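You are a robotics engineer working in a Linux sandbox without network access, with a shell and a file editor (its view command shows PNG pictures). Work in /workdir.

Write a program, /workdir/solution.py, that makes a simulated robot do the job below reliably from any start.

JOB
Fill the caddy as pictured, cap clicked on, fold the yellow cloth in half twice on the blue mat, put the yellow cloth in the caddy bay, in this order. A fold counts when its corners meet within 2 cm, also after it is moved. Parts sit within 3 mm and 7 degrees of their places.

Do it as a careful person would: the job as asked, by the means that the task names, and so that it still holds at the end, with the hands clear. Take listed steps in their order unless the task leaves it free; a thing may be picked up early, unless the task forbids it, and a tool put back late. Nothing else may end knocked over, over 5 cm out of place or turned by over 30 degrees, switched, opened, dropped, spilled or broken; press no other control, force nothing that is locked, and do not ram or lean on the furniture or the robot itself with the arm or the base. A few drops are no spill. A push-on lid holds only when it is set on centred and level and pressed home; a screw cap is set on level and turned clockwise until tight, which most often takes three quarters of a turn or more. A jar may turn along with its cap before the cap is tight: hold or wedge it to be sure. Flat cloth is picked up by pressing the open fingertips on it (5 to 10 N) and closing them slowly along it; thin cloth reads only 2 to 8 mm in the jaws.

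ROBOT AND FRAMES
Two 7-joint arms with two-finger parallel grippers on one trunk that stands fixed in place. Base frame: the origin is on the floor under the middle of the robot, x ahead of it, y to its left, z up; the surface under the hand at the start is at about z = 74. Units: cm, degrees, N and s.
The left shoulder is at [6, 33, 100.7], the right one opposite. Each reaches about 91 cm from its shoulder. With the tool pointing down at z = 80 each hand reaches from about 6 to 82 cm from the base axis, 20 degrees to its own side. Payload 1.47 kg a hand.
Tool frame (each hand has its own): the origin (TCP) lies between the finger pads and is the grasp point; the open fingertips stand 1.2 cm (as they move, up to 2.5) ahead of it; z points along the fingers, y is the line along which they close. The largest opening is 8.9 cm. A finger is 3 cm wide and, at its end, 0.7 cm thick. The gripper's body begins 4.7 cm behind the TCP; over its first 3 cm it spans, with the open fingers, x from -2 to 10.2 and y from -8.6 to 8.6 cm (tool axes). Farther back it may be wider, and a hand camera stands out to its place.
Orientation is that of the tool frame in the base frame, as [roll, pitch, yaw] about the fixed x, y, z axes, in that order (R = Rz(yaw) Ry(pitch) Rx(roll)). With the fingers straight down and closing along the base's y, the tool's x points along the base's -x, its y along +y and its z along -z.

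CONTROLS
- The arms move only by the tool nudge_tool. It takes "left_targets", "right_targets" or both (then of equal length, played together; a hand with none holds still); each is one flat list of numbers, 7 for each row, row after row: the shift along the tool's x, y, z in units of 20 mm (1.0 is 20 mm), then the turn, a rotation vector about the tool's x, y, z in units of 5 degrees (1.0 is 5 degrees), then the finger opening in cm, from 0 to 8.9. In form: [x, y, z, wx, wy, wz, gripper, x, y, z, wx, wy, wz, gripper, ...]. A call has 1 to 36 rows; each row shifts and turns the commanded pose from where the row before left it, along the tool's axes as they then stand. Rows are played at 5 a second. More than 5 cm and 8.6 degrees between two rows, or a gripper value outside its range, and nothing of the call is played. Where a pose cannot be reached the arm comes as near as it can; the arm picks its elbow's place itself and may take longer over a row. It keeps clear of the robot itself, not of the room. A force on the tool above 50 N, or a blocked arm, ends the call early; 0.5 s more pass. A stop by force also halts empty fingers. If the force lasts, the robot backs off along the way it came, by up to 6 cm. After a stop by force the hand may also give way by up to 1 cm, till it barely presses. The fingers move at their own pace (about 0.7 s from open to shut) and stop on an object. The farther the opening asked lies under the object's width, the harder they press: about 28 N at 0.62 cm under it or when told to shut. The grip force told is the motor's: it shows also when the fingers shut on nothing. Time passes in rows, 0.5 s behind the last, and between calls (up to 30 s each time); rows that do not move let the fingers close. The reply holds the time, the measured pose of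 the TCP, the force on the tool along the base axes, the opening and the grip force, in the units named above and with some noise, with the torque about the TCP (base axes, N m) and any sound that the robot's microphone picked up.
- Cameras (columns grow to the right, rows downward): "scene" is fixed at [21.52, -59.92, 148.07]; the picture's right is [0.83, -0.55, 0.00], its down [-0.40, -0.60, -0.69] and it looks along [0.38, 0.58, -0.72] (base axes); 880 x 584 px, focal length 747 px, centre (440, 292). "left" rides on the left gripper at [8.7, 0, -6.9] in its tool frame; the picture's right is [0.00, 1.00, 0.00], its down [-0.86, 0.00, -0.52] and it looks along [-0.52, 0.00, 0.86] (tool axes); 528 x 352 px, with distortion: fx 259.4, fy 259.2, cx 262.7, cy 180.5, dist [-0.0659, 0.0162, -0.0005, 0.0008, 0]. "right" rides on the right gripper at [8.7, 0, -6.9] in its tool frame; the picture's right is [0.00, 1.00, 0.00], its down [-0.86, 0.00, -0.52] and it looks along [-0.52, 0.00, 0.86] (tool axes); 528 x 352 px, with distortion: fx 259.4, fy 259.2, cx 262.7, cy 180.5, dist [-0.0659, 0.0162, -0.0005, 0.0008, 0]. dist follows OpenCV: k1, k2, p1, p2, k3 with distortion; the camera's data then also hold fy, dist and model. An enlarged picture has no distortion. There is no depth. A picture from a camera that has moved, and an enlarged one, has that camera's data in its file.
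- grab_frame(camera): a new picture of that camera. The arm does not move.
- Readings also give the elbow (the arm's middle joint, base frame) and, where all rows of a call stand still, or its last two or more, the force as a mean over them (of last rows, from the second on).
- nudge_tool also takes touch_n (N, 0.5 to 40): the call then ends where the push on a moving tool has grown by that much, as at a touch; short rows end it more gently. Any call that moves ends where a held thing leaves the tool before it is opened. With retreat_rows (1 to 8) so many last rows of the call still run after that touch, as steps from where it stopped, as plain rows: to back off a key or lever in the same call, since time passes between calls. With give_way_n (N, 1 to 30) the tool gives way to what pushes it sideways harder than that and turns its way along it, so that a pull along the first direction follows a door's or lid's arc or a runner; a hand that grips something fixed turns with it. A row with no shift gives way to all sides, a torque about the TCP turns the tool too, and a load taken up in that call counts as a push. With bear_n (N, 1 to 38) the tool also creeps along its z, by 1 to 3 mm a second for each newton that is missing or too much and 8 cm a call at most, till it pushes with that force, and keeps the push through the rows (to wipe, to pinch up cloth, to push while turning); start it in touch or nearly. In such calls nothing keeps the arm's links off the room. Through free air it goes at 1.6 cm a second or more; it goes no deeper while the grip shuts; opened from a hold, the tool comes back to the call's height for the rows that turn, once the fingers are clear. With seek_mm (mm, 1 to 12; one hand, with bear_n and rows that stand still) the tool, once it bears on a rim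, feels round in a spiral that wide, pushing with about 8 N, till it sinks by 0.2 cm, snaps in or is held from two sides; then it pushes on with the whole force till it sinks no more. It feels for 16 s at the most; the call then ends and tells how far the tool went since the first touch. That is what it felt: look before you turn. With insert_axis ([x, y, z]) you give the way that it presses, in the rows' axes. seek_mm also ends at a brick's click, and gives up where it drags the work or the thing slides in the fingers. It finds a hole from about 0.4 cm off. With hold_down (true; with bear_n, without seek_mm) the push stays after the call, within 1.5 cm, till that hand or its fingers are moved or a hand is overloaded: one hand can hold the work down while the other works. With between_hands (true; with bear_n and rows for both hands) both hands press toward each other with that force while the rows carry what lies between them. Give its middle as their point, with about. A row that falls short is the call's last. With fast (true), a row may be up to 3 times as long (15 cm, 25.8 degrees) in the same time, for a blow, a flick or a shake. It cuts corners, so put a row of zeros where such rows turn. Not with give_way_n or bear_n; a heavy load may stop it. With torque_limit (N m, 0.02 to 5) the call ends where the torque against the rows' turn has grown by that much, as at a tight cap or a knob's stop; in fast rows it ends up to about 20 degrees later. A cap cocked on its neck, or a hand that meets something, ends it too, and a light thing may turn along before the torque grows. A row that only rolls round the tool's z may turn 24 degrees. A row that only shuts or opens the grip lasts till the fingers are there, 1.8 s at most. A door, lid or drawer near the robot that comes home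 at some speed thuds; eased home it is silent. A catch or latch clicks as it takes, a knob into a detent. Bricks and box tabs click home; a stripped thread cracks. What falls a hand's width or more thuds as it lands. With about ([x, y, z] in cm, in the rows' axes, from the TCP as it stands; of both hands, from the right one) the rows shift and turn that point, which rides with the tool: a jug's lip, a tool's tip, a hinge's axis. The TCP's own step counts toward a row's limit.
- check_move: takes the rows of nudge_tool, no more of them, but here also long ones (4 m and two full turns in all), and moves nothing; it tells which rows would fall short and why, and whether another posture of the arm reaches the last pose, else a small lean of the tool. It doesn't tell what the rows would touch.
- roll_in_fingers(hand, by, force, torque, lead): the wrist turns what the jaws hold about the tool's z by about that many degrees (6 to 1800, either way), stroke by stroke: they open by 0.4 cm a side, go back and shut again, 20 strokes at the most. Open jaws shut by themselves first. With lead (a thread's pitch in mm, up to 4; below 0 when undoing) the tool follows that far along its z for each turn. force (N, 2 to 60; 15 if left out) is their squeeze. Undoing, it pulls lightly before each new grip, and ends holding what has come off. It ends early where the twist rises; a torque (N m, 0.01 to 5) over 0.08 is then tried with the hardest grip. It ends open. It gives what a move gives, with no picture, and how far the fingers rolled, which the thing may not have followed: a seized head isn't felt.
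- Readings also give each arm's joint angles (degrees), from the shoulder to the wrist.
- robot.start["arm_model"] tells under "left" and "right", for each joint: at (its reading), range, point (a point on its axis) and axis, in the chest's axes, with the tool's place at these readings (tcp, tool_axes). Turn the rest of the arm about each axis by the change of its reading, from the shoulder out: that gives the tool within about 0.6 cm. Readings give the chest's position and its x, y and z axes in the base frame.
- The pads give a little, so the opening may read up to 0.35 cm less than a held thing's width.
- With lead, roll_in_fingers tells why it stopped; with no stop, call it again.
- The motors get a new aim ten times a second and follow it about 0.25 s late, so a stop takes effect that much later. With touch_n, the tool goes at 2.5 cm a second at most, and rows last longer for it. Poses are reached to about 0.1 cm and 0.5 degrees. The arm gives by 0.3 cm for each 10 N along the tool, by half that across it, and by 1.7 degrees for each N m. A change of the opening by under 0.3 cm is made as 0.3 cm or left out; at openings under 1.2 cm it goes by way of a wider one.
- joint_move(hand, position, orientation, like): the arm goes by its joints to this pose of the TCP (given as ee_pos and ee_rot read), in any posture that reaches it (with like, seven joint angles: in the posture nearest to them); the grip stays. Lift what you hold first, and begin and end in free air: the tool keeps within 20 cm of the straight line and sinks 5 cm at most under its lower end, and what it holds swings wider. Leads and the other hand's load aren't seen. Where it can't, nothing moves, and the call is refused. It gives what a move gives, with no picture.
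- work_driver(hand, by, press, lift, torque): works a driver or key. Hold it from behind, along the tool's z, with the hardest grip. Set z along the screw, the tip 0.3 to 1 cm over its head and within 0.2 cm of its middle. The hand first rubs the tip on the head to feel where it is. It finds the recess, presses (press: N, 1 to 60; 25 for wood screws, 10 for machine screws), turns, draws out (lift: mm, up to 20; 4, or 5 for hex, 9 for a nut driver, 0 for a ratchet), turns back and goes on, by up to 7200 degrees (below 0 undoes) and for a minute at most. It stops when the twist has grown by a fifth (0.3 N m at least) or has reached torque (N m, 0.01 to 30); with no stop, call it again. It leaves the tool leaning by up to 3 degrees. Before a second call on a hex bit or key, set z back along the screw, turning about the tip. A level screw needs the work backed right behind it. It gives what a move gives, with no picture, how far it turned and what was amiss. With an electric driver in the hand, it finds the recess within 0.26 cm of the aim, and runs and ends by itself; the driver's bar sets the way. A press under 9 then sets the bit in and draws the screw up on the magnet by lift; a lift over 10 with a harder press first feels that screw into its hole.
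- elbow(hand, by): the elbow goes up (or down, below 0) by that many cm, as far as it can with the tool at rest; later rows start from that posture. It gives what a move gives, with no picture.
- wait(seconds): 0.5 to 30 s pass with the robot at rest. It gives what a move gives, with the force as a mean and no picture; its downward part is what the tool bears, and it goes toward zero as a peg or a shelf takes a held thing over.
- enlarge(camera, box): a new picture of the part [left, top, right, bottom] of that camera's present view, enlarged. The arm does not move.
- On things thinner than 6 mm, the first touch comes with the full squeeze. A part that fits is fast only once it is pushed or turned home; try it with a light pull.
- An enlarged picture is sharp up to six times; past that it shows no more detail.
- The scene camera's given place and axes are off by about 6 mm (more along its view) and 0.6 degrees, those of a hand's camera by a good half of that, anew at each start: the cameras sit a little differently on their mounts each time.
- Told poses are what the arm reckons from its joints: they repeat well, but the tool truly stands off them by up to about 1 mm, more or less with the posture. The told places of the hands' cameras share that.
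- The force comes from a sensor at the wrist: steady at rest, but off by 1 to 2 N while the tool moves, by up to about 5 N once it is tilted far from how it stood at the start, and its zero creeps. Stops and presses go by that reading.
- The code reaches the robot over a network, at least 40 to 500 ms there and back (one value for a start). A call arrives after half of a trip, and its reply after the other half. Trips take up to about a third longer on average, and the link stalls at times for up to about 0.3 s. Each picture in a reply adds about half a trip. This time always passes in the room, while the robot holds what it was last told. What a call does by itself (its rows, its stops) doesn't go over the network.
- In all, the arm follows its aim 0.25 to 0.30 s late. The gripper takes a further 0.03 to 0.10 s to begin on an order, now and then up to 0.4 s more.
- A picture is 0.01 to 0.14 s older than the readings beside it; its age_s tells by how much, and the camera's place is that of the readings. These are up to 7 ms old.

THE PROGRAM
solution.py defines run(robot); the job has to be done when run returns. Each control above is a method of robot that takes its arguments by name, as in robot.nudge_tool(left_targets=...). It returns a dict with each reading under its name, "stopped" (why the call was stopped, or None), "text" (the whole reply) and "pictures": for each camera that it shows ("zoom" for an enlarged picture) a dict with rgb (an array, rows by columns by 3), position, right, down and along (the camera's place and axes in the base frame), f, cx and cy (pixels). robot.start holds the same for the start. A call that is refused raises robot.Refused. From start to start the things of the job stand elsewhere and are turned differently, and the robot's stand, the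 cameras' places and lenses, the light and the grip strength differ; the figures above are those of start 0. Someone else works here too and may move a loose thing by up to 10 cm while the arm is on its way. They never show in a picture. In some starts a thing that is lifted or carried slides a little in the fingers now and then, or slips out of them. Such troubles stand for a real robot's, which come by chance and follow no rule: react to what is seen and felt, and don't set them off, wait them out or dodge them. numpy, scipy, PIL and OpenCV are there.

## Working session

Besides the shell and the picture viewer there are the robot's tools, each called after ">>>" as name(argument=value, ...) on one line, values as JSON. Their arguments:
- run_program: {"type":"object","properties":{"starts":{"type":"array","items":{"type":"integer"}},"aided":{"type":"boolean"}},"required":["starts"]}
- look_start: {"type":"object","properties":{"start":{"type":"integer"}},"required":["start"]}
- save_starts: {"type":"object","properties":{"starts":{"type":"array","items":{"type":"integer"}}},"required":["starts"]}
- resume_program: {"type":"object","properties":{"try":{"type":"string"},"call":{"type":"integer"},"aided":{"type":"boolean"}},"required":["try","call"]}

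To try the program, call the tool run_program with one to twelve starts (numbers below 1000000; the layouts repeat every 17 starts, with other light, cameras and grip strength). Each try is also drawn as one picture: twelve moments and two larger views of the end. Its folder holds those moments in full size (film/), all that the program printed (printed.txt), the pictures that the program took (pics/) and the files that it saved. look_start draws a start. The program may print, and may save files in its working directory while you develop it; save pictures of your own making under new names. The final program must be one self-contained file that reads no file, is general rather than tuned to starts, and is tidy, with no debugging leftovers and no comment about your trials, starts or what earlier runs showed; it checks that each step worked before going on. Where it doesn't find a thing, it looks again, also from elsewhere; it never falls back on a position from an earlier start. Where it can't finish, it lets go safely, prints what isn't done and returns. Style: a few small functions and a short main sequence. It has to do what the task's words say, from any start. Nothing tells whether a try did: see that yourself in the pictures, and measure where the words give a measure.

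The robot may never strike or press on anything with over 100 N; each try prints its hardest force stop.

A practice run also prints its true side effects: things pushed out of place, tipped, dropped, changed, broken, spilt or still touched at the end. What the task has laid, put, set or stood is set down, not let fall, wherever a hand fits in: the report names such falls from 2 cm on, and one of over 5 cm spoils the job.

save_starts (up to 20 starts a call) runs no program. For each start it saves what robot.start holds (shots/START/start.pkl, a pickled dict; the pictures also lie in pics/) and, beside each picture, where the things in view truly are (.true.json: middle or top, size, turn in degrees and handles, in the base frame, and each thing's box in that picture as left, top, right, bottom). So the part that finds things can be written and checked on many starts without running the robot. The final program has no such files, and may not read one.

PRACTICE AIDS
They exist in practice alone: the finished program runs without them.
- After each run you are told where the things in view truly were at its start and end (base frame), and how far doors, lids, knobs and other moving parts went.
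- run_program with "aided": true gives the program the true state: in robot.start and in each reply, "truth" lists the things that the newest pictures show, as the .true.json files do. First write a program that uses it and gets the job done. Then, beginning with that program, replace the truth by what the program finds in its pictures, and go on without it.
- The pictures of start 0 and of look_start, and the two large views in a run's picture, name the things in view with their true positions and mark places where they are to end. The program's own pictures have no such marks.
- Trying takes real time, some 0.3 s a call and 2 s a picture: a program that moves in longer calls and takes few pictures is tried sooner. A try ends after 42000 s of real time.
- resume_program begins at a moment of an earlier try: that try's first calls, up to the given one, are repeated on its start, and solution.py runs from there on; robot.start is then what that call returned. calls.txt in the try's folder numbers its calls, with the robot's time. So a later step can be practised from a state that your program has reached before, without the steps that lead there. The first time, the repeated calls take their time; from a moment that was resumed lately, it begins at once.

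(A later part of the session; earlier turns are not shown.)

>>> run_program(starts=[17,18,20,21,22,23,24,26,27,28,30,31], aided=true)

```text
start 17: the program ran to its end; ended at 195 s after 100 calls; force stops 0; side effects: none; picture: runs/042_start17/film.png
truly, at the start (base frame, cm): white caddy middle [55.7, -9.9, 75.4], turned 7.0 degrees; screen spray middle [49.9, -32.0, 79.3], turned -61.0 degrees; dust brush middle [41.4, -20.9, 78.4], turned -99.0 degrees; swab tube middle [66.5, -30.2, 78.0], turned 61.0 degrees; cleaning putty pot middle [38.6, -13.2, 76.1], turned -60.0 degrees; spray cap middle [43.7, -30.2, 75.4], turned -171.0 degrees; yellow cloth middle [59.8, 38.1, 75.8], its own corners [[63.4, 43.1, 74.1], [55.2, 40.1, 74.1], [53.0, 28.9, 74.2], [70.9, 39.2, 74.1]], 27% lying open; blue mat top [55.2, 13.5, 74.1], turned -90.0 degrees; caddy bay top [56.1, -13.4, 74.5], turned 7.0 degrees; white charging lead middle [47.6, -41.5, 74.2]; wide white plug middle [59.0, -38.8, 74.4], turned -90.0 degrees; slim white plug middle [59.0, -44.2, 74.4], turned -90.0 degrees; blue cased phone middle [73.2, -40.1, 78.9], turned -90.0 degrees
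truly, at the end (base frame, cm): white caddy middle [55.7, -9.9, 75.4], turned 8.0 degrees; screen spray middle [47.3, -1.4, 79.8], turned -75.0 degrees; dust brush middle [51.8, -0.8, 79.0], turned -143.0 degrees; swab tube middle [55.6, -0.3, 78.5], turned 43.0 degrees; cleaning putty pot middle [60.9, 0.4, 76.6], turned -60.0 degrees; spray cap middle [47.3, -1.4, 84.2], turned -177.0 degrees; yellow cloth middle [59.8, 38.1, 75.8], its own corners [[63.4, 43.1, 74.1], [55.2, 40.1, 74.1], [53.0, 28.9, 74.2], [70.9, 39.2, 74.1]], 27% lying open; blue mat top [55.2, 13.5, 74.1], turned -90.0 degrees; caddy bay top [56.1, -13.4, 74.5], turned 8.0 degrees; marker pen middle [19.0, 63.6, 86.9], turned 5.0 degrees; desk fan speed dial middle [15.9, 77.2, 90.7], turned to 0.0 degrees (shut 0.0, open 120.0); wide white plug middle [59.0, -38.8, 74.4], turned -90.0 degrees; desk fan vanes middle [16.4, 80.0, 112.5], turned to 0.0 degrees (shut 0.0, open 180.0); caddy leaflet middle [85.3, 2.2, 87.3], turned -90.0 degrees; white charging lead middle [47.6, -41.5, 74.2]; blue cased phone middle [73.2, -40.1, 78.9], turned -90.0 degrees
truly, parts that move: desk fan speed dial turns from 0 (shut) to 120 (open) degrees: 0 at the start, 0 to 0 on the way, 0 at the end; desk fan vanes turns from 0 (shut) to 180 (open) degrees: 0 at the start, 0 to 0 on the way, 0 at the end

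start 18: the program ran to its end; ended at 194 s after 97 calls; force stops 0; side effects: none; picture: runs/042_start18/film.png
truly, at the start (base frame, cm): white caddy middle [51.6, -12.5, 75.4], turned 175.0 degrees; screen spray middle [48.1, -30.9, 79.3], turned -137.0 degrees; dust brush middle [34.2, -30.2, 78.4], turned -90.0 degrees; swab tube middle [36.2, -22.2, 78.0], turned -93.0 degrees; cleaning putty pot middle [36.7, -15.0, 76.1], turned -91.0 degrees; spray cap middle [58.2, -30.9, 75.4], turned 18.0 degrees; yellow cloth middle [50.4, 28.5, 75.8], its own corners [[53.9, 35.2, 74.5], [46.8, 30.5, 74.1], [43.9, 16.6, 74.2], [61.3, 29.5, 74.2]], 27% lying open; blue mat top [50.2, 8.5, 74.1], turned -90.0 degrees; caddy bay top [51.8, -9.0, 74.6], turned 175.0 degrees; caddy leaflet middle [79.6, 6.6, 87.3], turned -88.0 degrees
truly, at the end (base frame, cm): white caddy middle [51.5, -12.5, 75.4], turned 175.0 degrees; screen spray middle [57.6, -22.8, 79.7], turned -168.0 degrees; dust brush middle [53.2, -22.4, 78.8], turned -142.0 degrees; swab tube middle [49.3, -22.0, 78.4], turned -169.0 degrees; cleaning putty pot middle [44.0, -21.5, 76.5], turned -85.0 degrees; spray cap middle [57.6, -22.8, 84.1], turned 89.0 degrees; yellow cloth middle [50.4, 28.5, 75.8], its own corners [[53.9, 35.2, 74.5], [46.8, 30.5, 74.1], [43.9, 16.6, 74.2], [61.3, 29.5, 74.2]], 27% lying open; blue mat top [50.2, 8.5, 74.1], turned -90.0 degrees; caddy bay top [51.8, -9.0, 74.6], turned 175.0 degrees; blue cased phone middle [68.2, -45.1, 78.9], turned -90.0 degrees; wide white plug middle [54.0, -43.8, 74.4], turned -90.0 degrees; slim white plug middle [54.0, -49.2, 74.4], turned -90.0 degrees; red cased phone middle [68.2, -55.5, 78.9], turned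 -90.0 degrees; white charging lead middle [42.6, -46.5, 74.2]; slim black plug middle [54.0, -60.2, 74.4], turned -90.0 degrees; black charging lead middle [42.6, -57.5, 74.2]

start 20: the program ran to its end; ended at 208 s after 101 calls; force stops 0; side effects: none; picture: runs/042_start20/film.png
truly, at the start (base frame, cm): white caddy middle [47.9, -19.4, 75.3], turned -88.0 degrees; screen spray middle [35.5, -35.0, 79.3], turned -30.0 degrees; dust brush middle [31.2, -22.0, 78.4], turned -90.0 degrees; swab tube middle [29.4, -14.8, 78.0], turned -55.0 degrees; cleaning putty pot middle [28.9, -27.8, 76.1], turned -117.0 degrees; spray cap middle [43.3, -35.9, 75.4], turned 68.0 degrees; yellow cloth middle [48.3, 37.9, 75.4], its own corners [[53.7, 42.8, 74.1], [44.8, 40.5, 74.1], [37.4, 30.2, 74.2], [58.9, 34.9, 74.1]], 29% lying open; blue mat top [45.2, 13.5, 74.1], turned -90.0 degrees; caddy bay top [44.4, -19.5, 74.4], turned -88.0 degrees; caddy leaflet middle [74.9, 12.5, 87.3], turned -91.0 degrees; wide white plug middle [49.0, -38.8, 74.4], turned -90.0 degrees; white charging lead middle [37.6, -41.5, 74.2]; blue cased phone middle [63.2, -40.1, 78.9], turned -90.0 degrees; slim white plug middle [49.0, -44.2, 74.4], turned -90.0 degrees
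truly, at the end (base frame, cm): white caddy middle [48.0, -19.5, 75.3], turned -88.0 degrees; screen spray middle [57.4, -12.0, 79.7], turned 25.0 degrees; dust brush middle [57.5, -16.5, 78.8], turned -33.0 degrees; swab tube middle [57.7, -20.5, 78.4], turned -39.0 degrees; cleaning putty pot middle [57.9, -25.8, 76.5], turned -153.0 degrees; spray cap middle [57.4, -12.0, 84.0], turned 114.0 degrees; yellow cloth middle [48.3, 37.9, 75.4], its own corners [[53.7, 42.8, 74.1], [44.8, 40.5, 74.1], [37.4, 30.2, 74.2], [58.9, 34.9, 74.1]], 29% lying open; blue mat top [45.2, 13.5, 74.1], turned -90.0 degrees; caddy bay top [44.5, -19.6, 74.4], turned -88.0 degrees; blue cased phone middle [63.2, -40.1, 78.9], turned -90.0 degrees; wide white plug middle [49.0, -38.8, 74.4], turned -90.0 degrees; slim white plug middle [49.0, -44.2, 74.4], turned -90.0 degrees; red cased phone middle [63.2, -50.5, 78.9], turned -90.0 degrees; wide black plug middle [49.0, -49.8, 74.4], turned -90.0 degrees; white charging lead middle [37.6, -41.5, 74.2]; caddy leaflet middle [74.9, 12.5, 87.3], turned -91.0 degrees

start 21: the program ran to its end; ended at 159 s after 96 calls; force stops 0; side effects: none; picture: runs/042_start21/film.png
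truly, at the start (base frame, cm): white caddy middle [64.4, -28.7, 75.3], turned 97.0 degrees; screen spray middle [45.0, -40.2, 79.3], turned -88.0 degrees; dust brush middle [42.9, -20.1, 78.4], turned -89.0 degrees; swab tube middle [44.6, -28.2, 78.0], turned 89.0 degrees; cleaning putty pot middle [62.3, -13.5, 76.2], turned 93.0 degrees; spray cap middle [45.1, -33.6, 75.4], turned -102.0 degrees; yellow cloth middle [60.0, 38.2, 75.6], its own corners [[63.1, 44.7, 74.1], [56.6, 39.7, 74.1], [56.0, 26.6, 74.2], [71.2, 41.2, 74.1]], 27% lying open; blue mat top [60.2, 8.5, 74.1], turned -90.0 degrees; caddy bay top [67.9, -28.3, 74.4], turned 97.0 degrees; white charging lead middle [52.6, -46.5, 74.2]
truly, at the end (base frame, cm): white caddy middle [64.5, -28.7, 75.3], turned 97.0 degrees; screen spray middle [55.8, -36.8, 79.7], turned -12.0 degrees; dust brush middle [55.3, -32.4, 78.8], turned -44.0 degrees; swab tube middle [54.8, -28.5, 78.4], turned 121.0 degrees; cleaning putty pot middle [54.2, -23.3, 76.5], turned 86.0 degrees; spray cap middle [55.8, -36.8, 84.0], turned -115.0 degrees; yellow cloth middle [60.0, 38.2, 75.6], its own corners [[63.1, 44.7, 74.1], [56.6, 39.7, 74.1], [56.0, 26.6, 74.2], [71.2, 41.2, 74.1]], 27% lying open; blue mat top [60.2, 8.5, 74.1], turned -90.0 degrees; caddy bay top [68.0, -28.2, 74.4], turned 97.0 degrees; white charging lead middle [52.6, -46.5, 74.2]; black charging lead middle [52.6, -57.5, 74.2]; slim white plug middle [64.0, -49.2, 74.4], turned -90.0 degrees; wide white plug middle [64.0, -43.8, 74.4], turned -90.0 degrees; wide black plug middle [64.0, -54.8, 74.4], turned -90.0 degrees; slim black plug middle [64.0, -60.2, 74.4], turned -90.0 degrees; blue cased phone middle [78.2, -45.1, 78.9],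 turned -90.0 degrees
truly, parts that move: desk fan speed dial turns from 0 (shut) to 120 (open) degrees: 0 at the start, 0 to 0 on the way, 0 at the end

start 22: the program ran to its end; ended at 248 s after 113 calls; force stops 0; side effects: none; picture: runs/042_start22/film.png
truly, at the start (base frame, cm): white caddy middle [64.8, -13.2, 75.3], turned -93.0 degrees; screen spray middle [43.5, -29.3, 79.3], turned 145.0 degrees; dust brush middle [46.2, -22.3, 78.4], turned -58.0 degrees; swab tube middle [50.5, -27.7, 78.0], turned -115.0 degrees; cleaning putty pot middle [44.9, -10.1, 76.1], turned -86.0 degrees; spray cap middle [44.2, -16.3, 75.4], turned 38.0 degrees; yellow cloth middle [63.6, 51.4, 75.7], its own corners [[68.3, 56.6, 74.4], [60.3, 53.8, 74.1], [55.4, 42.1, 74.6], [74.6, 50.2, 74.1]], 27% lying open; blue mat top [60.2, 18.5, 74.1], turned -90.0 degrees; caddy bay top [61.3, -13.0, 74.4], turned -93.0 degrees; caddy leaflet middle [89.8, 16.5, 87.3], turned -90.0 degrees; white charging lead middle [52.6, -36.5, 74.2]
truly, at the end (base frame, cm): white caddy middle [64.8, -13.2, 75.3], turned -93.0 degrees; screen spray middle [43.5, -29.3, 79.3], turned 145.0 degrees; dust brush middle [74.5, -11.1, 78.8], turned -55.0 degrees; swab tube middle [74.3, -14.9, 78.4], turned 172.0 degrees; cleaning putty pot middle [74.0, -20.2, 76.5], turned 175.0 degrees; spray cap middle [44.2, -16.3, 75.4], turned 38.0 degrees; yellow cloth middle [63.6, 51.4, 75.7], its own corners [[68.3, 56.6, 74.4], [60.3, 53.8, 74.1], [55.4, 42.1, 74.6], [74.6, 50.2, 74.1]], 27% lying open; blue mat top [60.2, 18.5, 74.1], turned -90.0 degrees; caddy bay top [61.3, -13.0, 74.4], turned -93.0 degrees; blue cased phone middle [78.2, -35.1,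 78.9], turned -90.0 degrees; marker pen middle [24.0, 68.6, 86.9], turned 5.0 degrees; wide white plug middle [64.0, -33.8, 74.4], turned -90.0 degrees; caddy leaflet middle [89.8, 16.5, 87.3], turned -90.0 degrees; slim white plug middle [64.0, -39.2, 74.4], turned -90.0 degrees; red cased phone middle [78.2, -45.5, 78.9], turned -90.0 degrees; white charging lead middle [52.6, -36.5, 74.2]
truly, parts that move: desk fan speed dial turns from 0 (shut) to 120 (open) degrees: 0 at the start, 0 to 0 on the way, 0 at the end; desk fan vanes turns from 0 (shut) to 180 (open) degrees: 0 at the start, 0 to 0 on the way, 0 at the end

start 23: the program ran to its end; ended at 169 s after 105 calls; force stops 0; side effects: none; picture: runs/042_start23/film.png
truly, at the start (base frame, cm): white caddy middle [66.6, -19.5, 75.4], turned -169.0 degrees; screen spray middle [61.3, -39.1, 79.3], turned 94.0 degrees; dust brush middle [51.4, -25.6, 78.4], turned -75.0 degrees; swab tube middle [43.9, -28.2, 78.0], turned -127.0 degrees; cleaning putty pot middle [46.3, -18.1, 76.1], turned -99.0 degrees; spray cap middle [54.3, -40.4, 75.4], turned -72.0 degrees; yellow cloth middle [56.4, 31.2, 75.6], its own corners [[56.1, 37.7, 74.4], [53.2, 29.9, 74.1], [57.8, 18.9, 74.7], [65.1, 39.0, 74.1]], 26% lying open; blue mat top [60.2, 8.5, 74.1], turned -90.0 degrees; caddy bay top [65.9, -16.1, 74.5], turned -169.0 degrees; white charging lead middle [52.6, -46.5, 74.2]; wide white plug middle [64.0, -43.8, 74.4], turned -90.0 degrees
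truly, at the end (base frame, cm): white caddy middle [66.4, -19.6, 75.4], turned -170.0 degrees; screen spray middle [75.1, -27.8, 79.7], turned 84.0 degrees; dust brush middle [70.6, -28.6, 78.8], turned -100.0 degrees; swab tube middle [66.8, -29.3, 78.4], turned -151.0 degrees; cleaning putty pot middle [61.5, -30.2, 76.5], turned -137.0 degrees; spray cap middle [75.1, -27.8, 84.1], turned -60.0 degrees; yellow cloth middle [56.4, 31.2, 75.6], its own corners [[56.1, 37.7, 74.4], [53.2, 29.9, 74.1], [57.8, 18.9, 74.7], [65.1, 39.0, 74.1]], 26% lying open; blue mat top [60.2, 8.5, 74.1], turned -90.0 degrees; caddy bay top [65.8, -16.1, 74.5], turned -170.0 degrees; blue cased phone middle [78.2, -45.1, 78.9], turned -90.0 degrees; marker pen middle [24.0, 58.6, 86.9], turned 5.0 degrees; red cased phone middle [78.2, -55.5, 78.9], turned -90.0 degrees; wide white plug middle [64.0, -43.8, 74.4], turned -90.0 degrees; slim white plug middle [64.0, -49.2, 74.4], turned -90.0 degrees; wide black plug middle [64.0, -54.8, 74.4], turned -90.0 degrees; desk fan speed dial middle [20.8, 72.2, 90.7], turned to 0.0 degrees (shut 0.0, open 120.0)
truly, parts that move: desk fan speed dial turns from 0 (shut) to 120 (open) degrees: 0 at the start, 0 to 0 on the way, 0 at the end

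start 24: the program ran to its end; ended at 267 s after 154 calls; force stops 0; side effects: none; picture: runs/042_start24/film.png
truly, at the start (base frame, cm): white caddy middle [57.5, -23.6, 75.3], turned 90.0 degrees; screen spray middle [67.4, -9.0, 79.3], turned 37.0 degrees; dust brush middle [39.4, -22.4, 78.4], turned -72.0 degrees; swab tube middle [38.8, -27.5, 78.0], turned -95.0 degrees; cleaning putty pot middle [38.6, -12.6, 76.1], turned -159.0 degrees; spray cap middle [40.1, -34.3, 75.4], turned -26.0 degrees; yellow cloth middle [59.1, 39.0, 75.7], its own corners [[60.0, 46.1, 74.2], [54.9, 39.1, 74.1], [58.1, 26.1, 74.2], [68.3, 43.5, 74.1]], 26% lying open; blue mat top [55.2, 13.5, 74.1], turned -90.0 degrees; caddy bay top [61.0, -23.6, 74.4], turned 90.0 degrees; white charging lead middle [47.6, -41.5, 74.2]; wide white plug middle [59.0, -38.8, 74.4], turned -90.0 degrees; slim white plug middle [59.0, -44.2, 74.4], turned -90.0 degrees
truly, at the end (base frame, cm): white caddy middle [57.3, -23.9, 75.3], turned 90.0 degrees; screen spray middle [47.7, -31.1, 79.7], turned 39.0 degrees; dust brush middle [47.7, -26.6, 78.8], turned -31.0 degrees; swab tube middle [47.7, -22.7, 78.4], turned -70.0 degrees; cleaning putty pot middle [47.7, -17.3, 76.5], turned -170.0 degrees; spray cap middle [47.5, -31.3, 84.7], turned 20.0 degrees; yellow cloth middle [59.1, 39.0, 75.7], its own corners [[60.0, 46.1, 74.2], [54.9, 39.1, 74.1], [58.1, 26.1, 74.2], [68.3, 43.5, 74.1]], 26% lying open; blue mat top [55.2, 13.5, 74.1], turned -90.0 degrees; caddy bay top [60.8, -23.9, 74.4], turned 90.0 degrees; white charging lead middle [47.6, -41.5, 74.2]; wide white plug middle [59.0, -38.8, 74.4], turned -90.0 degrees; slim white plug middle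 [59.0, -44.2, 74.4], turned -90.0 degrees; black charging lead middle [47.6, -52.5, 74.2]; wide black plug middle [59.0, -49.8, 74.4], turned -90.0 degrees; marker pen middle [19.0, 63.6, 86.9], turned 5.0 degrees; blue cased phone middle [73.2, -40.1, 78.9], turned -90.0 degrees
truly, parts that move: desk fan speed dial turns from 0 (shut) to 120 (open) degrees: 0 at the start, 0 to 0 on the way, 0 at the end

start 26: the program ran to its end; ended at 293 s after 134 calls; force stops 0; side effects: none; picture: runs/042_start26/film.png
truly, at the start (base frame, cm): white caddy middle [53.7, -9.4, 75.4], turned 176.0 degrees; screen spray middle [39.8, -29.0, 79.3], turned 63.0 degrees; dust brush middle [37.0, -15.8, 78.4], turned -107.0 degrees; swab tube middle [35.9, -22.1, 78.0], turned -57.0 degrees; cleaning putty pot middle [35.2, -10.5, 76.1], turned -87.0 degrees; spray cap middle [55.8, -30.6, 75.4], turned 45.0 degrees; yellow cloth middle [47.3, 41.6, 75.9], its own corners [[52.0, 47.0, 74.1], [44.3, 44.3, 74.1], [40.1, 30.7, 75.1], [58.0, 41.9, 74.1]], 25% lying open; blue mat top [50.2, 13.5, 74.1], turned -90.0 degrees; caddy bay top [53.9, -5.9, 74.6], turned 176.0 degrees; caddy leaflet middle [78.8, 11.8, 87.3], turned -90.0 degrees
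truly, at the end (base frame, cm): white caddy middle [53.6, -9.3, 75.4], turned 176.0 degrees; screen spray middle [39.8, -29.0, 79.3], turned 63.0 degrees; dust brush middle [38.0, -10.9, 75.0], turned -16.0 degrees; swab tube middle [51.6, -18.8, 78.4], turned -136.0 degrees; cleaning putty pot middle [46.3, -18.4, 76.5], turned -115.0 degrees; spray cap middle [55.8, -30.6, 75.4], turned 45.0 degrees; yellow cloth middle [47.3, 41.6, 75.9], its own corners [[52.0, 47.0, 74.1], [44.3, 44.3, 74.1], [40.1, 30.7, 75.1], [58.0, 41.9, 74.1]], 25% lying open; blue mat top [50.2, 13.5, 74.1], turned -90.0 degrees; caddy bay top [53.9, -5.8, 74.6], turned 176.0 degrees; red cased phone middle [68.3, -50.5, 78.9], turned -90.0 degrees; blue cased phone middle [68.2, -40.1, 78.9], turned -90.0 degrees; orange cased phone middle [68.2, -60.9, 78.9], turned -90.0 degrees; wide black plug middle [54.0, -49.8, 74.4], turned -90.0 degrees; slim white plug middle [54.0, -44.2, 74.4], turned -90.0 degrees; slim black plug middle [54.0, -55.2, 74.4], turned -90.0 degrees; wide white plug middle [54.0, -38.8, 74.4], turned -90.0 degrees
truly, parts that move: desk fan speed dial turns from 0 (shut) to 120 (open) degrees: 0 at the start, 0 to 0 on the way, 0 at the end

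start 27: the program ran to its end; ended at 208 s after 104 calls; force stops 0; side effects: none; picture: runs/042_start27/film.png
truly, at the start (base frame, cm): white caddy middle [59.7, -13.3, 75.3], turned -90.0 degrees; screen spray middle [46.5, -29.4, 79.3], turned 103.0 degrees; dust brush middle [40.1, -18.7, 78.4], turned -79.0 degrees; swab tube middle [42.2, -23.1, 78.0], turned 81.0 degrees; cleaning putty pot middle [40.8, -11.4, 76.1], turned -3.0 degrees; spray cap middle [39.2, -4.8, 75.4], turned 154.0 degrees; yellow cloth middle [53.9, 44.8, 75.7], its own corners [[57.8, 49.8, 74.1], [50.7, 47.4, 74.1], [44.6, 37.2, 74.2], [65.9, 43.9, 74.1]], 28% lying open; blue mat top [55.2, 18.5, 74.1], turned -90.0 degrees; caddy bay top [56.2, -13.3, 74.4], turned -90.0 degrees; white charging lead middle [47.6, -36.5, 74.2]; wide white plug middle [59.0, -33.8, 74.4], turned -90.0 degrees; slim white plug middle [59.0, -39.2, 74.4], turned -90.0 degrees; blue cased phone middle [73.2, -35.1, 78.9], turned -90.0 degrees
truly, at the end (base frame, cm): white caddy middle [59.9, -12.5, 75.3], turned -91.0 degrees; screen spray middle [69.6, -5.5, 79.7], turned 141.0 degrees; dust brush middle [69.5, -10.0, 78.8], turned -43.0 degrees; swab tube middle [69.5, -13.9, 78.4], turned 71.0 degrees; cleaning putty pot middle [69.3, -19.2, 76.5], turned -24.0 degrees; spray cap middle [69.6, -5.5, 84.0], turned 146.0 degrees; yellow cloth middle [53.9, 44.8, 75.7], its own corners [[57.8, 49.8, 74.1], [50.7, 47.4, 74.1], [44.6, 37.2, 74.2], [65.9, 43.9, 74.1]], 28% lying open; blue mat top [55.2, 18.5, 74.1], turned -90.0 degrees; caddy bay top [56.4, -12.4, 74.4], turned -91.0 degrees; blue cased phone middle [73.2, -35.1, 78.9], turned -90.0 degrees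; wide white plug middle [59.0, -33.8, 74.4], turned -90.0 degrees; red cased phone middle [73.2, -45.5, 78.9], turned -90.0 degrees; slim white plug middle [59.0, -39.2, 74.4], turned -90.0 degrees; caddy leaflet middle [84.8, 16.5, 87.3], turned -90.0 degrees; wide black plug middle [59.0, -44.8, 74.4], turned -90.0 degrees; white charging lead middle [47.6, -36.5, 74.2]

start 28: the program ran to its end; ended at 312 s after 150 calls; force stops 0; side effects: cc cap on the floor; picture: runs/042_start28/film.png
truly, at the start (base frame, cm): white caddy middle [74.7, -28.3, 75.3], turned -90.0 degrees; screen spray middle [62.8, -43.4, 79.3], turned -25.0 degrees; dust brush middle [56.2, -32.0, 78.4], turned -90.0 degrees; swab tube middle [53.4, -27.6, 78.0], turned 25.0 degrees; cleaning putty pot middle [55.0, -21.2, 76.1], turned -150.0 degrees; spray cap middle [55.0, -37.2, 75.4], turned -67.0 degrees; yellow cloth middle [73.0, 25.7, 75.7], its own corners [[73.8, 33.2, 74.1], [68.7, 26.3, 74.1], [68.9, 14.8, 74.2], [82.0, 29.2, 74.1]], 26% lying open; blue mat top [70.2, 3.5, 74.1], turned -90.0 degrees; caddy bay top [71.2, -28.3, 74.4], turned -90.0 degrees; white charging lead middle [62.6, -51.5, 74.2]; wide white plug middle [74.0, -48.8, 74.4], turned -90.0 degrees
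truly, at the end (base frame, cm): white caddy middle [74.5, -29.3, 75.3], turned -91.0 degrees; screen spray middle [84.2, -22.4, 79.7], turned -20.0 degrees; dust brush middle [84.1, -26.8, 78.8], turned -109.0 degrees; swab tube middle [84.0, -30.7, 78.4], turned 90.0 degrees; cleaning putty pot middle [83.9, -36.0, 76.5], turned -56.0 degrees; yellow cloth middle [73.0, 25.7, 75.7], its own corners [[73.8, 33.2, 74.1], [68.7, 26.3, 74.1], [68.9, 14.8, 74.2], [82.0, 29.2, 74.1]], 26% lying open; blue mat top [70.2, 3.5, 74.1], turned -90.0 degrees; caddy bay top [71.0, -29.2, 74.4], turned -91.0 degrees; marker pen middle [34.0, 53.6, 86.9], turned 5.0 degrees; desk fan speed dial middle [30.8, 67.2, 90.7], turned to 0.0 degrees (shut 0.0, open 120.0); desk fan vanes middle [31.3, 70.0, 112.5], turned to 0.0 degrees (shut 0.0, open 180.0); ink pad middle [15.0, 58.6, 86.8], turned 0.0 degrees; desk fan middle [32.1, 74.1, 105.9], turned -10.0 degrees; white charging lead middle [62.6, -51.5, 74.2]; wide white plug middle [74.0, -48.8, 74.4], turned -90.0 degrees; slim white plug middle [74.0, -54.2, 74.4], turned -90.0 degrees
truly, parts that move: desk fan speed dial turns from 0 (shut) to 120 (open) degrees: 0 at the start, 0 to 0 on the way, 0 at the end; desk fan vanes turns from 0 (shut) to 180 (open) degrees: 0 at the start, 0 to 0 on the way, 0 at the end

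start 30: the program ran to its end; ended at 214 s after 120 calls; force stops 0; side effects: none; picture: runs/042_start30/film.png
truly, at the start (base frame, cm): white caddy middle [65.5, -16.8, 75.4], turned -175.0 degrees; screen spray middle [47.9, -36.8, 79.3], turned -136.0 degrees; dust brush middle [54.2, -34.5, 78.4], turned -116.0 degrees; swab tube middle [50.0, -19.3, 78.0], turned 7.0 degrees; cleaning putty pot middle [43.5, -14.7, 76.1], turned 47.0 degrees; spray cap middle [68.0, -37.7, 75.4], turned -49.0 degrees; yellow cloth middle [55.9, 35.5, 75.9], its own corners [[59.7, 40.3, 74.2], [51.3, 35.4, 74.2], [48.6, 26.2, 74.5], [67.0, 35.5, 74.1]], 26% lying open; blue mat top [60.2, 8.5, 74.1], turned -90.0 degrees; caddy bay top [65.2, -13.3, 74.5], turned -175.0 degrees; white charging lead middle [52.6, -46.5, 74.2]; wide white plug middle [64.0, -43.8, 74.4], turned -90.0 degrees
truly, at the end (base frame, cm): white caddy middle [65.3, -16.7, 75.4], turned -176.0 degrees; screen spray middle [73.1, -25.8, 79.7], turned -155.0 degrees; dust brush middle [68.7, -26.1, 78.8], turned -138.0 degrees; swab tube middle [64.7, -26.4, 78.4], turned -35.0 degrees; cleaning putty pot middle [59.4, -26.8, 76.5], turned 68.0 degrees; spray cap middle [68.0, -37.7, 75.4], turned -49.0 degrees; yellow cloth middle [55.9, 35.5, 75.9], its own corners [[59.7, 40.3, 74.2], [51.3, 35.4, 74.2], [48.6, 26.2, 74.5], [67.0, 35.5, 74.1]], 26% lying open; blue mat top [60.2, 8.5, 74.1], turned -90.0 degrees; caddy bay top [65.1, -13.2, 74.5], turned -176.0 degrees; blue cased phone middle [78.2, -45.1, 78.9], turned -90.0 degrees; wide white plug middle [64.0, -43.8, 74.4], turned -90.0 degrees; slim white plug middle [64.0, -49.2, 74.4], turned -90.0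 degrees; marker pen middle [24.0, 58.6, 86.9], turned 5.0 degrees; red cased phone middle [78.2, -55.5, 78.9], turned -90.0 degrees; wide black plug middle [64.0, -54.8, 74.4], turned -90.0 degrees; white charging lead middle [52.6, -46.5, 74.2]
truly, parts that move: desk fan speed dial turns from 0 (shut) to 120 (open) degrees: 0 at the start, 0 to 0 on the way, 0 at the end; desk fan vanes turns from 0 (shut) to 180 (open) degrees: 0 at the start, 0 to 0 on the way, 0 at the end

start 31: the program ran to its end; ended at 277 s after 108 calls; force stops 0; side effects: none; picture: runs/042_start31/film.png
truly, at the start (base frame, cm): white caddy middle [74.7, -18.3, 75.3], turned -90.0 degrees; screen spray middle [72.1, -32.1, 79.3], turned -104.0 degrees; dust brush middle [54.4, -22.4, 78.4], turned -67.0 degrees; swab tube middle [55.6, -17.7, 78.0], turned -111.0 degrees; cleaning putty pot middle [55.2, -10.3, 76.1], turned -42.0 degrees; spray cap middle [57.3, -30.6, 75.4], turned -116.0 degrees; yellow cloth middle [66.6, 41.5, 75.8], its own corners [[69.8, 47.5, 74.5], [62.2, 43.2, 74.1], [60.1, 30.7, 76.1], [78.1, 41.8, 74.2]], 27% lying open; blue mat top [70.2, 13.5, 74.1], turned -90.0 degrees; caddy bay top [71.2, -18.3, 74.4], turned -90.0 degrees; white charging lead middle [62.6, -41.5, 74.2]; wide white plug middle [74.0, -38.8, 74.4], turned -90.0 degrees; black charging lead middle [62.6, -52.5, 74.2]; wide black plug middle [74.0, -49.8, 74.4], turned -90.0 degrees
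truly, at the end (base frame, cm): white caddy middle [75.4, -18.7, 75.3], turned -91.0 degrees; screen spray middle [72.1, -32.1, 79.3], turned -104.0 degrees; dust brush middle [85.1, -16.3, 78.8], turned -83.0 degrees; swab tube middle [85.0, -20.1, 78.4], turned 16.0 degrees; cleaning putty pot middle [84.9, -25.4, 76.5], turned 8.0 degrees; spray cap middle [57.3, -30.6, 75.4], turned -116.0 degrees; yellow cloth middle [66.6, 41.5, 75.8], its own corners [[69.8, 47.5, 74.5], [62.2, 43.2, 74.1], [60.1, 30.7, 76.1], [78.1, 41.8, 74.2]], 27% lying open; blue mat top [70.2, 13.5, 74.1], turned -90.0 degrees; caddy bay top [71.9, -18.6, 74.4], turned -91.0 degrees; white charging lead middle [62.6, -41.5, 74.2]; black charging lead middle [62.6, -52.5, 74.2]; slim white plug middle [74.0, -44.2, 74.4], turned -90.0 degrees; wide white plug middle [74.0, -38.8, 74.4], turned -90.0 degrees; wide black plug middle [74.0, -49.8, 74.4], turned -90.0 degrees; slim black plug middle [74.0, -55.2, 74.4], turned -90.0 degrees; purple charging lead middle [62.6, -63.5, 74.2]
```

```bash
cd /workdir; for k in 17 18 20 21 22 23 24 26 27 28 30 31; do echo "== $k: $(tail -1 runs/042_start$k/log.txt | cut -c1-100)"; grep -E "UPSET|failed|seek|!!.*stopped" runs/042_start$k/log.txt | sed 's/array//g; s/  */ /g; s/; the commanded pose is now the measured one//' | cut -c1-150; done
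```

```text
== 17: DONE
== 18: DONE
== 20: DONE
== 21: DONE
== 22: END Stuck('the dust brush is not in its place')
 pick failed stopped in row 5 (right hand): the force on the tool changed by as much as was asked; the commanded pose now lies on the row's line, as f
 pick failed stopped in row 5 (right hand): the force on the tool changed by as much as was asked; the commanded pose now lies on the row's line, as f
 pick failed stopped in row 5 (right hand): the force on the tool changed by as much as was asked; the commanded pose now lies on the row's line, as f
 pick failed stopped in row 5 (right hand): the force on the tool changed by as much as was asked; the commanded pose now lies on the row's line, as f
== 23: DONE
== 24: END Stuck('the spray cap is not in its place')
 !! 143.5 stopped in row 2 (right hand): it sank and bears again, or is held from two sides; the commanded pose is now t
UPSET stopped in row 2 (right hand): it sank and bears again, or is held from two sides [ 47.75 -30.62 81.16] [[47.7, -31.0, 79.7], 39.0, 0]
 pick failed None
 pick failed stopped in row 1 (right hand): the force on the tool changed by as much as was asked; the commanded pose now lies on the row's line, as f
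 pick failed None
 pick failed None
== 26: END Stuck('the dust brush is not in its place')
 !! 117.9 stopped in row 8 (right hand): the held thing left the tool
UPSET stopped in row 8 (right hand): the held thing left the tool [ 42.81 -16.78 93.02] [[38.3, -10.8, 75.0], 143.0, 89]
 pick failed stopped in row 4 (right hand): the force on the tool changed by as much as was asked; the commanded pose now lies on the row's line, as f
 pick failed stopped in row 4 (right hand): the force on the tool changed by as much as was asked; the commanded pose now lies on the row's line, as f
 pick failed stopped in row 4 (right hand): the force on the tool changed by as much as was asked; the commanded pose now lies on the row's line, as f
 pick failed stopped in row 4 (right hand): the force on the tool changed by as much as was asked; the commanded pose now lies on the row's line, as f
== 27: DONE
 seek [ 0.16 0.59 -0.05] .6, 70.1, 41.1, 60.0, -71.7]
== 28: END Stuck('the spray cap is out of reach')
 !! 188.7 stopped in row 10 (right hand): the held thing left the tool
UPSET stopped in row 10 (right hand): the held thing left the tool [ 62.61 -33.28 93.04] [[30.7, -48.7, 3.0], -50.0, 176]
 pick failed None
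 pick failed None
 pick failed None
== 30: END Stuck('the spray cap is not in its place')
 pick failed stopped in row 1 (right hand): the force on the tool changed by as much as was asked; the commanded pose now lies on the row's line, as f
 pick failed stopped in row 1 (right hand): the force on the tool changed by as much as was asked; the commanded pose now lies on the row's line, as f
 pick failed stopped in row 1 (right hand): the force on the tool changed by as much as was asked; the commanded pose now lies on the row's line, as f
 pick failed stopped in row 1 (right hand): the force on the tool changed by as much as was asked; the commanded pose now lies on the row's line, as f
 pick failed stopped in row 1 (right hand): the force on the tool changed by as much as was asked; the commanded pose now lies on the row's line, as f
== 31: END Stuck('the screen spray is out of reach')
 pick failed None
 seek [-0.36 0.07 1.81] .9, 68.0, -1.6, 21.2, -27.7]
 seek [-0.4 0.16 1.93] 9.2, 66.3, -0.8, 23.6, -27.9]
 seek [-0.37 -0.11 1.9 ] , 65.1, -0.8, 23.9, -27.4]
 !! 246.2 stopped in row 2 (right hand): it sank and bears again, or is held from two sides; the commanded pose is now t
UPSET stopped in row 2 (right hand): it sank and bears again, or is held from two sides [ 84.31 -15.48 79.98] [[84.5, -15.4, 78.8], -80.0, 4]
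```

```bash
cd /workdir; L(){ sed 's/array//g; s/  */ /g; s/; the commanded pose is now the measured one//; s/Grasp(yaw=//g; s/lean=//g' runs/042_start$1/log.txt | sed -E 's/([0-9]\.[0-9]{2})[0-9]+/\1/g' | grep -v '^left_\|^right_\|^chest' | cut -c1-170; }; echo == 22; L 22 | sed -n '/PLAN dust/,$p' | head -14; echo == 24; L 24 | sed -n '/PLAN screen/,$p' | head -40; echo == 30;  L 30 | sed -n '/note spray cap/,$p' | tail -9; echo == 31; L 31 | tail -n +7
```

```text
== 22
PLAN dust brush (1.35, 45.02, ([10.6 , 10.61]))) (-0.15, 47.83, ([10.07, 11.12])))
PICK dust brush 1.25 [ 46.3 -22.34 74. ] [[46.2, -22.3, 78.4], -58.0, 0]
 held 2.0 [-0.03 0.06 5.53] [ 0.1 -0.1 -0.1]
OVER True [ 64.82 -13.13 -92.87 -0.1 -0.33] [[64.8, -13.1, 75.3], -93.0, 0] [[74.5, -11.0, 91.8], -55.0, 1] [ 74.49 -10.93 92.94]
 down [ 0.07 0. -0.04] [0.1 0.1 0.5] True
SEATED dust brush 0 None [ 74.52 -11.01 74.42] [[74.5, -11.1, 78.8], -55.0, 0] 133.4
SEATED dust brush 0 None [ 74.5 -11.01 74.43] [[74.5, -11.1, 78.8], -55.0, 0] 136.7
SEATED dust brush 0 None [ 74.5 -10.99 74.42] [[74.5, -11.1, 78.8], -55.0, 0] 141.9
 note dust brush [1. 1.02 1.14] [ 75.14 -10.38 74.4 ] [[74.5, -11.1, 78.8], -55.0, 0]
PLAN dust brush (-0.19, 28.11, ([13.23, 7.07]))) (-0.15, 47.81, ([10.07, 11.12])))
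PICK dust brush 1.17 [ 74.5 -11.08 74.4 ] [[74.5, -11.1, 78.8], -55.0, 0]
 pick failed stopped in row 5 (right hand): the force on the tool changed by as much as was asked; the commanded pose now lies on the row's line, as far along as the tool
 note dust brush [1.01 1.02 1.13] [ 75.13 -10.4 74.4 ] [[74.5, -11.1, 78.8], -55.0, 0]
PLAN dust brush (-0.19, 28.09, ([13.23, 7.06]))) (-0.15, 47.81, ([10.07, 11.11])))
== 24
PLAN screen spray (1.44, 81.23, ([0., 0.]))) (1.4, 82.97, ([0., 0.])))
PICK screen spray 1.08 [67.57 -8.59 74. ] [[67.4, -9.0, 79.3], 37.0, 0]
 held 3.4 [-0.08 0.06 6.78] [-0.3 0.1 0. ]
OVER True [ 57.61 -23.68 90. -0.45 -0.33] [[57.5, -23.6, 75.3], 90.0, 0] [[48.0, -31.3, 91.5], 39.0, 1] [ 48.12 -30.84 92.95]
 down [-0.06 -0.02 1.9 ] [0.1 0.5 0.6] True
 !! 143.5 stopped in row 2 (right hand): it sank and bears again, or is held from two sides; the commanded pose is now t
UPSET stopped in row 2 (right hand): it sank and bears again, or is held from two sides [ 47.75 -30.62 81.16] [[47.7, -31.0, 79.7], 39.0, 0]
SEATED screen spray 1.09 [ 0.04 -0.06 0. ] [ 47.74 -31.2 74.49] [[47.7, -31.1, 79.7], 39.0, 0] 149.2
 note spray cap [1.26] [ 40.13 -34.33 74. ] [[40.1, -34.3, 75.4], -26.0, 0]
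PLAN spray cap (1.15, 27.76, ([30.97, 16.31]))) (1.08, 62.63, ([16.09, 31.08])))
PICK spray cap 1.27 [ 40.07 -34.39 74. ] [[40.1, -34.3, 75.4], -26.0, 0]
 held 2.56 [-0.01 0.04 3.36] [0.1 0.4 0.6]
OVER True [ 57.18 -24.06 89.81 -0.4 0. ] [[57.2, -23.9, 75.3], 90.0, 0] [[47.6, -31.2, 91.1], 13.0, 1] [ 47.76 -31.04 93.01]
 down [0.01 0.04 0.96] [-0.1 0.1 0.4] True
 press [ 47.59 -31.2 87.1 ] [0.2 0.2 0.7] False
 press [ 47.64 -31.12 87.09] [ 0.4 -0.1 1.1] False
 press [ 47.84 -31.52 89.14] [-5.5 2.2 29.1] False
 press [ 47.88 -31.53 89.14] [-4.7 2.2 28.7] False
 note spray cap [0.99 1.04 1.03 1.06 1.09] [ 42.01 -37.51 74. ] [[47.4, -31.4, 84.7], 21.0, 17]
PLAN spray cap (1.15, 22.86, ([32.25, 13.6 ]))) (1.08, 62.61, ([16.1 , 31.08])))
PICK spray cap 0 None [[47.4, -31.4, 84.7], 21.0, 17]
 pick failed None
 note spray cap [1. 1.04 1.1 ] [ 46.25 -31.98 74.4 ] [[47.4, -31.4, 84.7], 21.0, 17]
PLAN spray cap (0.0, 31.44, ([0., 0.]))) (1.43, 62.55, ([0., 0.])))
PICK spray cap 0.89 [ 46.15 -32.76 74.4 ] [[47.4, -31.4, 84.7], 21.0, 17]
 pick failed stopped in row 1 (right hand): the force on the tool changed by as much as was asked; the commanded pose now lies on the row's line, as far along as the tool
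 note spray cap [1.04 1.03 1.02 1.06 1.12] [ 42. -37.44 74. ] [[47.5, -31.3, 84.7], 20.0, 17]
PLAN spray cap (1.15, 22.97, ([32.22, 13.66]))) (1.08, 62.68, ([16.06, 31.1 ])))
PICK spray cap 0 None [[47.5, -31.3, 84.7], 20.0, 17]
 pick failed None
 note spray cap [0.99 1.03 1.08 1.12] [ 46.87 -36.14 74. ] [[47.5, -31.3, 84.7], 20.0, 17]
PLAN spray cap (0.64, -94.38, ([-0., -0.]))) (1.43, 62.50, ([0., 0.])))
PICK spray cap 0 None [[47.5, -31.3, 84.7], 20.0, 17]
 pick failed None
END Stuck('the spray cap is not in its place')
== 30
 note spray cap [1.29] [ 67.96 -37.58 74. ] [[68.0, -37.7, 75.4], -49.0, 0]
PLAN spray cap (1.43, 15.77, ([4.81, 1.36]))) (1.45, 36.21, ([4.03, 2.95])))
PICK spray cap 1.24 [ 68.08 -37.64 74. ] [[68.0, -37.7, 75.4], -49.0, 0]
 pick failed stopped in row 1 (right hand): the force on the tool changed by as much as was asked; the commanded pose now lies on the row's line, as far along as the tool
 note spray cap [1.29] [ 68. -37.6 74. ] [[68.0, -37.7, 75.4], -49.0, 0]
PLAN spray cap (1.43, 15.76, ([4.81, 1.36]))) (1.45, 36.22, ([4.03, 2.95])))
PICK spray cap 1.23 [ 68.06 -37.64 74. ] [[68.0, -37.7, 75.4], -49.0, 0]
 pick failed stopped in row 1 (right hand): the force on the tool changed by as much as was asked; the commanded pose now lies on the row's line, as far along as the tool
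END Stuck('the spray cap is not in its place')
== 31
MAT [70.12 13.38] [[70.2, 13.5, 74.1], -90.0, None] [[74.7, -18.3, 75.3], -90.0, 0]
 note putty pot [1.3] [ 55.06 -10.16 74. ] [[55.2, -10.3, 76.1], -42.0, 0]
PLAN putty pot (1.02, -35.04, ([ 24.56, -17.22]))) (-0.18, 15.92, ([28.85, 8.23])))
PICK putty pot 1.3 [ 55.12 -10.3 74. ] [[55.2, -10.3, 76.1], -42.0, 0]
 held 4.62 [0.03 0.03 4.89] [0.3 0.3 0.1]
OVER True [ 74.61 -18.22 -90.14 0.1 -1.59] [[74.7, -18.3, 75.3], -90.0, 0] [[84.2, -24.8, 90.3], 9.0, 0] [ 84.11 -24.84 93.09]
 down [ 0.07 -0.06 -0.06] [0.2 0.1 0.4] True
SEATED putty pot 0.99 [-0.02 0.36 0. ] [ 84.27 -24.79 74.44] [[84.3, -24.8, 76.5], 9.0, 0] 68.6
 note swab tube [1.17] [ 55.47 -17.62 74. ] [[55.6, -17.7, 78.0], -111.0, 0]
PLAN swab tube (0.85, -102.73, ([ -7.71, -34.14]))) (0.17, 19.76, ([32.94, 11.83])))
PICK swab tube 1.2 [ 55.45 -17.74 74. ] [[55.6, -17.7, 78.0], -111.0, 0]
 held 2.48 [0.05 0.01 6.28] [0.6 0. 0.1]
OVER True [ 74.63 -18.26 -90.02 -0.55 -0.72] [[74.7, -18.3, 75.3], -90.0, 0] [[84.3, -19.6, 90.8], 11.0, 1] [ 84.12 -19.59 93.09]
 down [ 0.06 0.01 -0.09] [0.1 0. 0.3] True
SEATED swab tube 1.19 [-0.04 -0.04 0. ] [ 84.23 -19.5 74.47] [[84.3, -19.5, 78.4], 10.0, 0] 101.2
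 note dust brush [1.27] [ 54.01 -22.31 74. ] [[54.4, -22.4, 78.4], -67.0, 0]
PLAN dust brush (1.15, 42.54, ([25.78, 23.67]))) (-0.37, 32.53, ([29.51, 18.82])))
PICK dust brush 0 None [[54.4, -22.4, 78.4], -67.0, 0]
 pick failed None
 note dust brush [1.26] [ 53.94 -22.3 74. ] [[54.4, -22.4, 78.4], -67.0, 0]
PLAN dust brush (1.15, 42.58, ([25.77, 23.68]))) (-0.37, 32.53, ([29.51, 18.82])))
PICK dust brush 1.07 [ 54.28 -22.5 74. ] [[54.4, -22.4, 78.4], -67.0, 0]
 held 2.0 [ 0.03 -0.01 5.61] [0. 0.1 0.2]
OVER True [ 74.6 -18.23 -90.11 -0.03 -0.39] [[74.7, -18.3, 75.3], -90.0, 0] [[84.1, -15.5, 91.9], -77.0, 1] [ 84.05 -15.57 93.06]
 down [ 0.07 -0.03 1.83] [0.2 0.3 0.2] True
 seek [-0.36 0.07 1.81] .9, 68.0, -1.6, 21.2, -27.7]
right joints allow a turn about the tool's z of: [230.0, -170.0]
the right tool went since the first touch: [-0.5, 0.07, -0.01]
OVER True [ 74.67 -18.26 -89.94 -0.04 -0.4 ] [[74.8, -18.3, 75.3], -90.0, 0] [[84.2, -15.4, 91.2], -72.0, 2] [ 84.02 -15.46 92.54]
 down [ 0.05 -0.02 1.82] [0.2 0.4 0.2] True
 seek [-0.4 0.16 1.93] 9.2, 66.3, -0.8, 23.6, -27.9]
right joints allow a turn about the tool's z of: [230.0, -170.0]
the right tool went since the first touch: [-0.53, 0.14, 0.13]
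OVER True [ 74.98 -18.14 -89.8 -0.06 -0.41] [[75.1, -18.2, 75.3], -90.0, 0] [[84.1, -15.4, 91.3], -70.0, 2] [ 84.16 -15.43 92.46]
 down [ 0.09 -0.02 1.81] [-0.3 0.3 0.3] True
 seek [-0.37 -0.11 1.9 ] , 65.1, -0.8, 23.9, -27.4]
right joints allow a turn about the tool's z of: [230.0, -170.0]
the right tool went since the first touch: [-0.51, -0.15, 0.11]
 note dust brush [1.24] [ 53.63 -22.82 74. ] [[54.1, -22.9, 78.4], -59.0, 0]
PLAN dust brush (1.15, 42.06, ([25.99, 23.45]))) (-0.38, 22.53, ([32.33, 13.41])))
PICK dust brush 1.08 [ 53.97 -22.96 74. ] [[54.1, -22.9, 78.4], -59.0, 0]
 held 2.0 [ 0.02 -0.01 5.6 ] [-0.3 0.3 0.9]
OVER True [ 75.05 -18.22 -89.7 -0.08 -0.43] [[75.2, -18.2, 75.3], -90.0, 0] [[84.7, -15.4, 91.8], -78.0, 0] [ 84.66 -15.5 92.87]
 down [0.05 0.01 1.25] [-0.1 0.5 0.8] True
 !! 246.2 stopped in row 2 (right hand): it sank and bears again, or is held from two sides; the commanded pose is now t
UPSET stopped in row 2 (right hand): it sank and bears again, or is held from two sides [ 84.31 -15.48 79.98] [[84.5, -15.4, 78.8], -80.0, 4]
SEATED dust brush 1.09 [0.06 0.02 0. ] [ 84.98 -16.25 74.49] [[85.1, -16.3, 78.8], -83.0, 0] 252.9
 note screen spray [0.99 0.96 1.06 1.03 0.95 1. ] [ 71.93 -32.02 74. ] [[72.1, -32.1, 79.3], -104.0, 0]
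PLAN screen spray (1.5, 30.84, ([0., 0.]))) (-inf, None)
END Stuck('the screen spray is out of reach')
```

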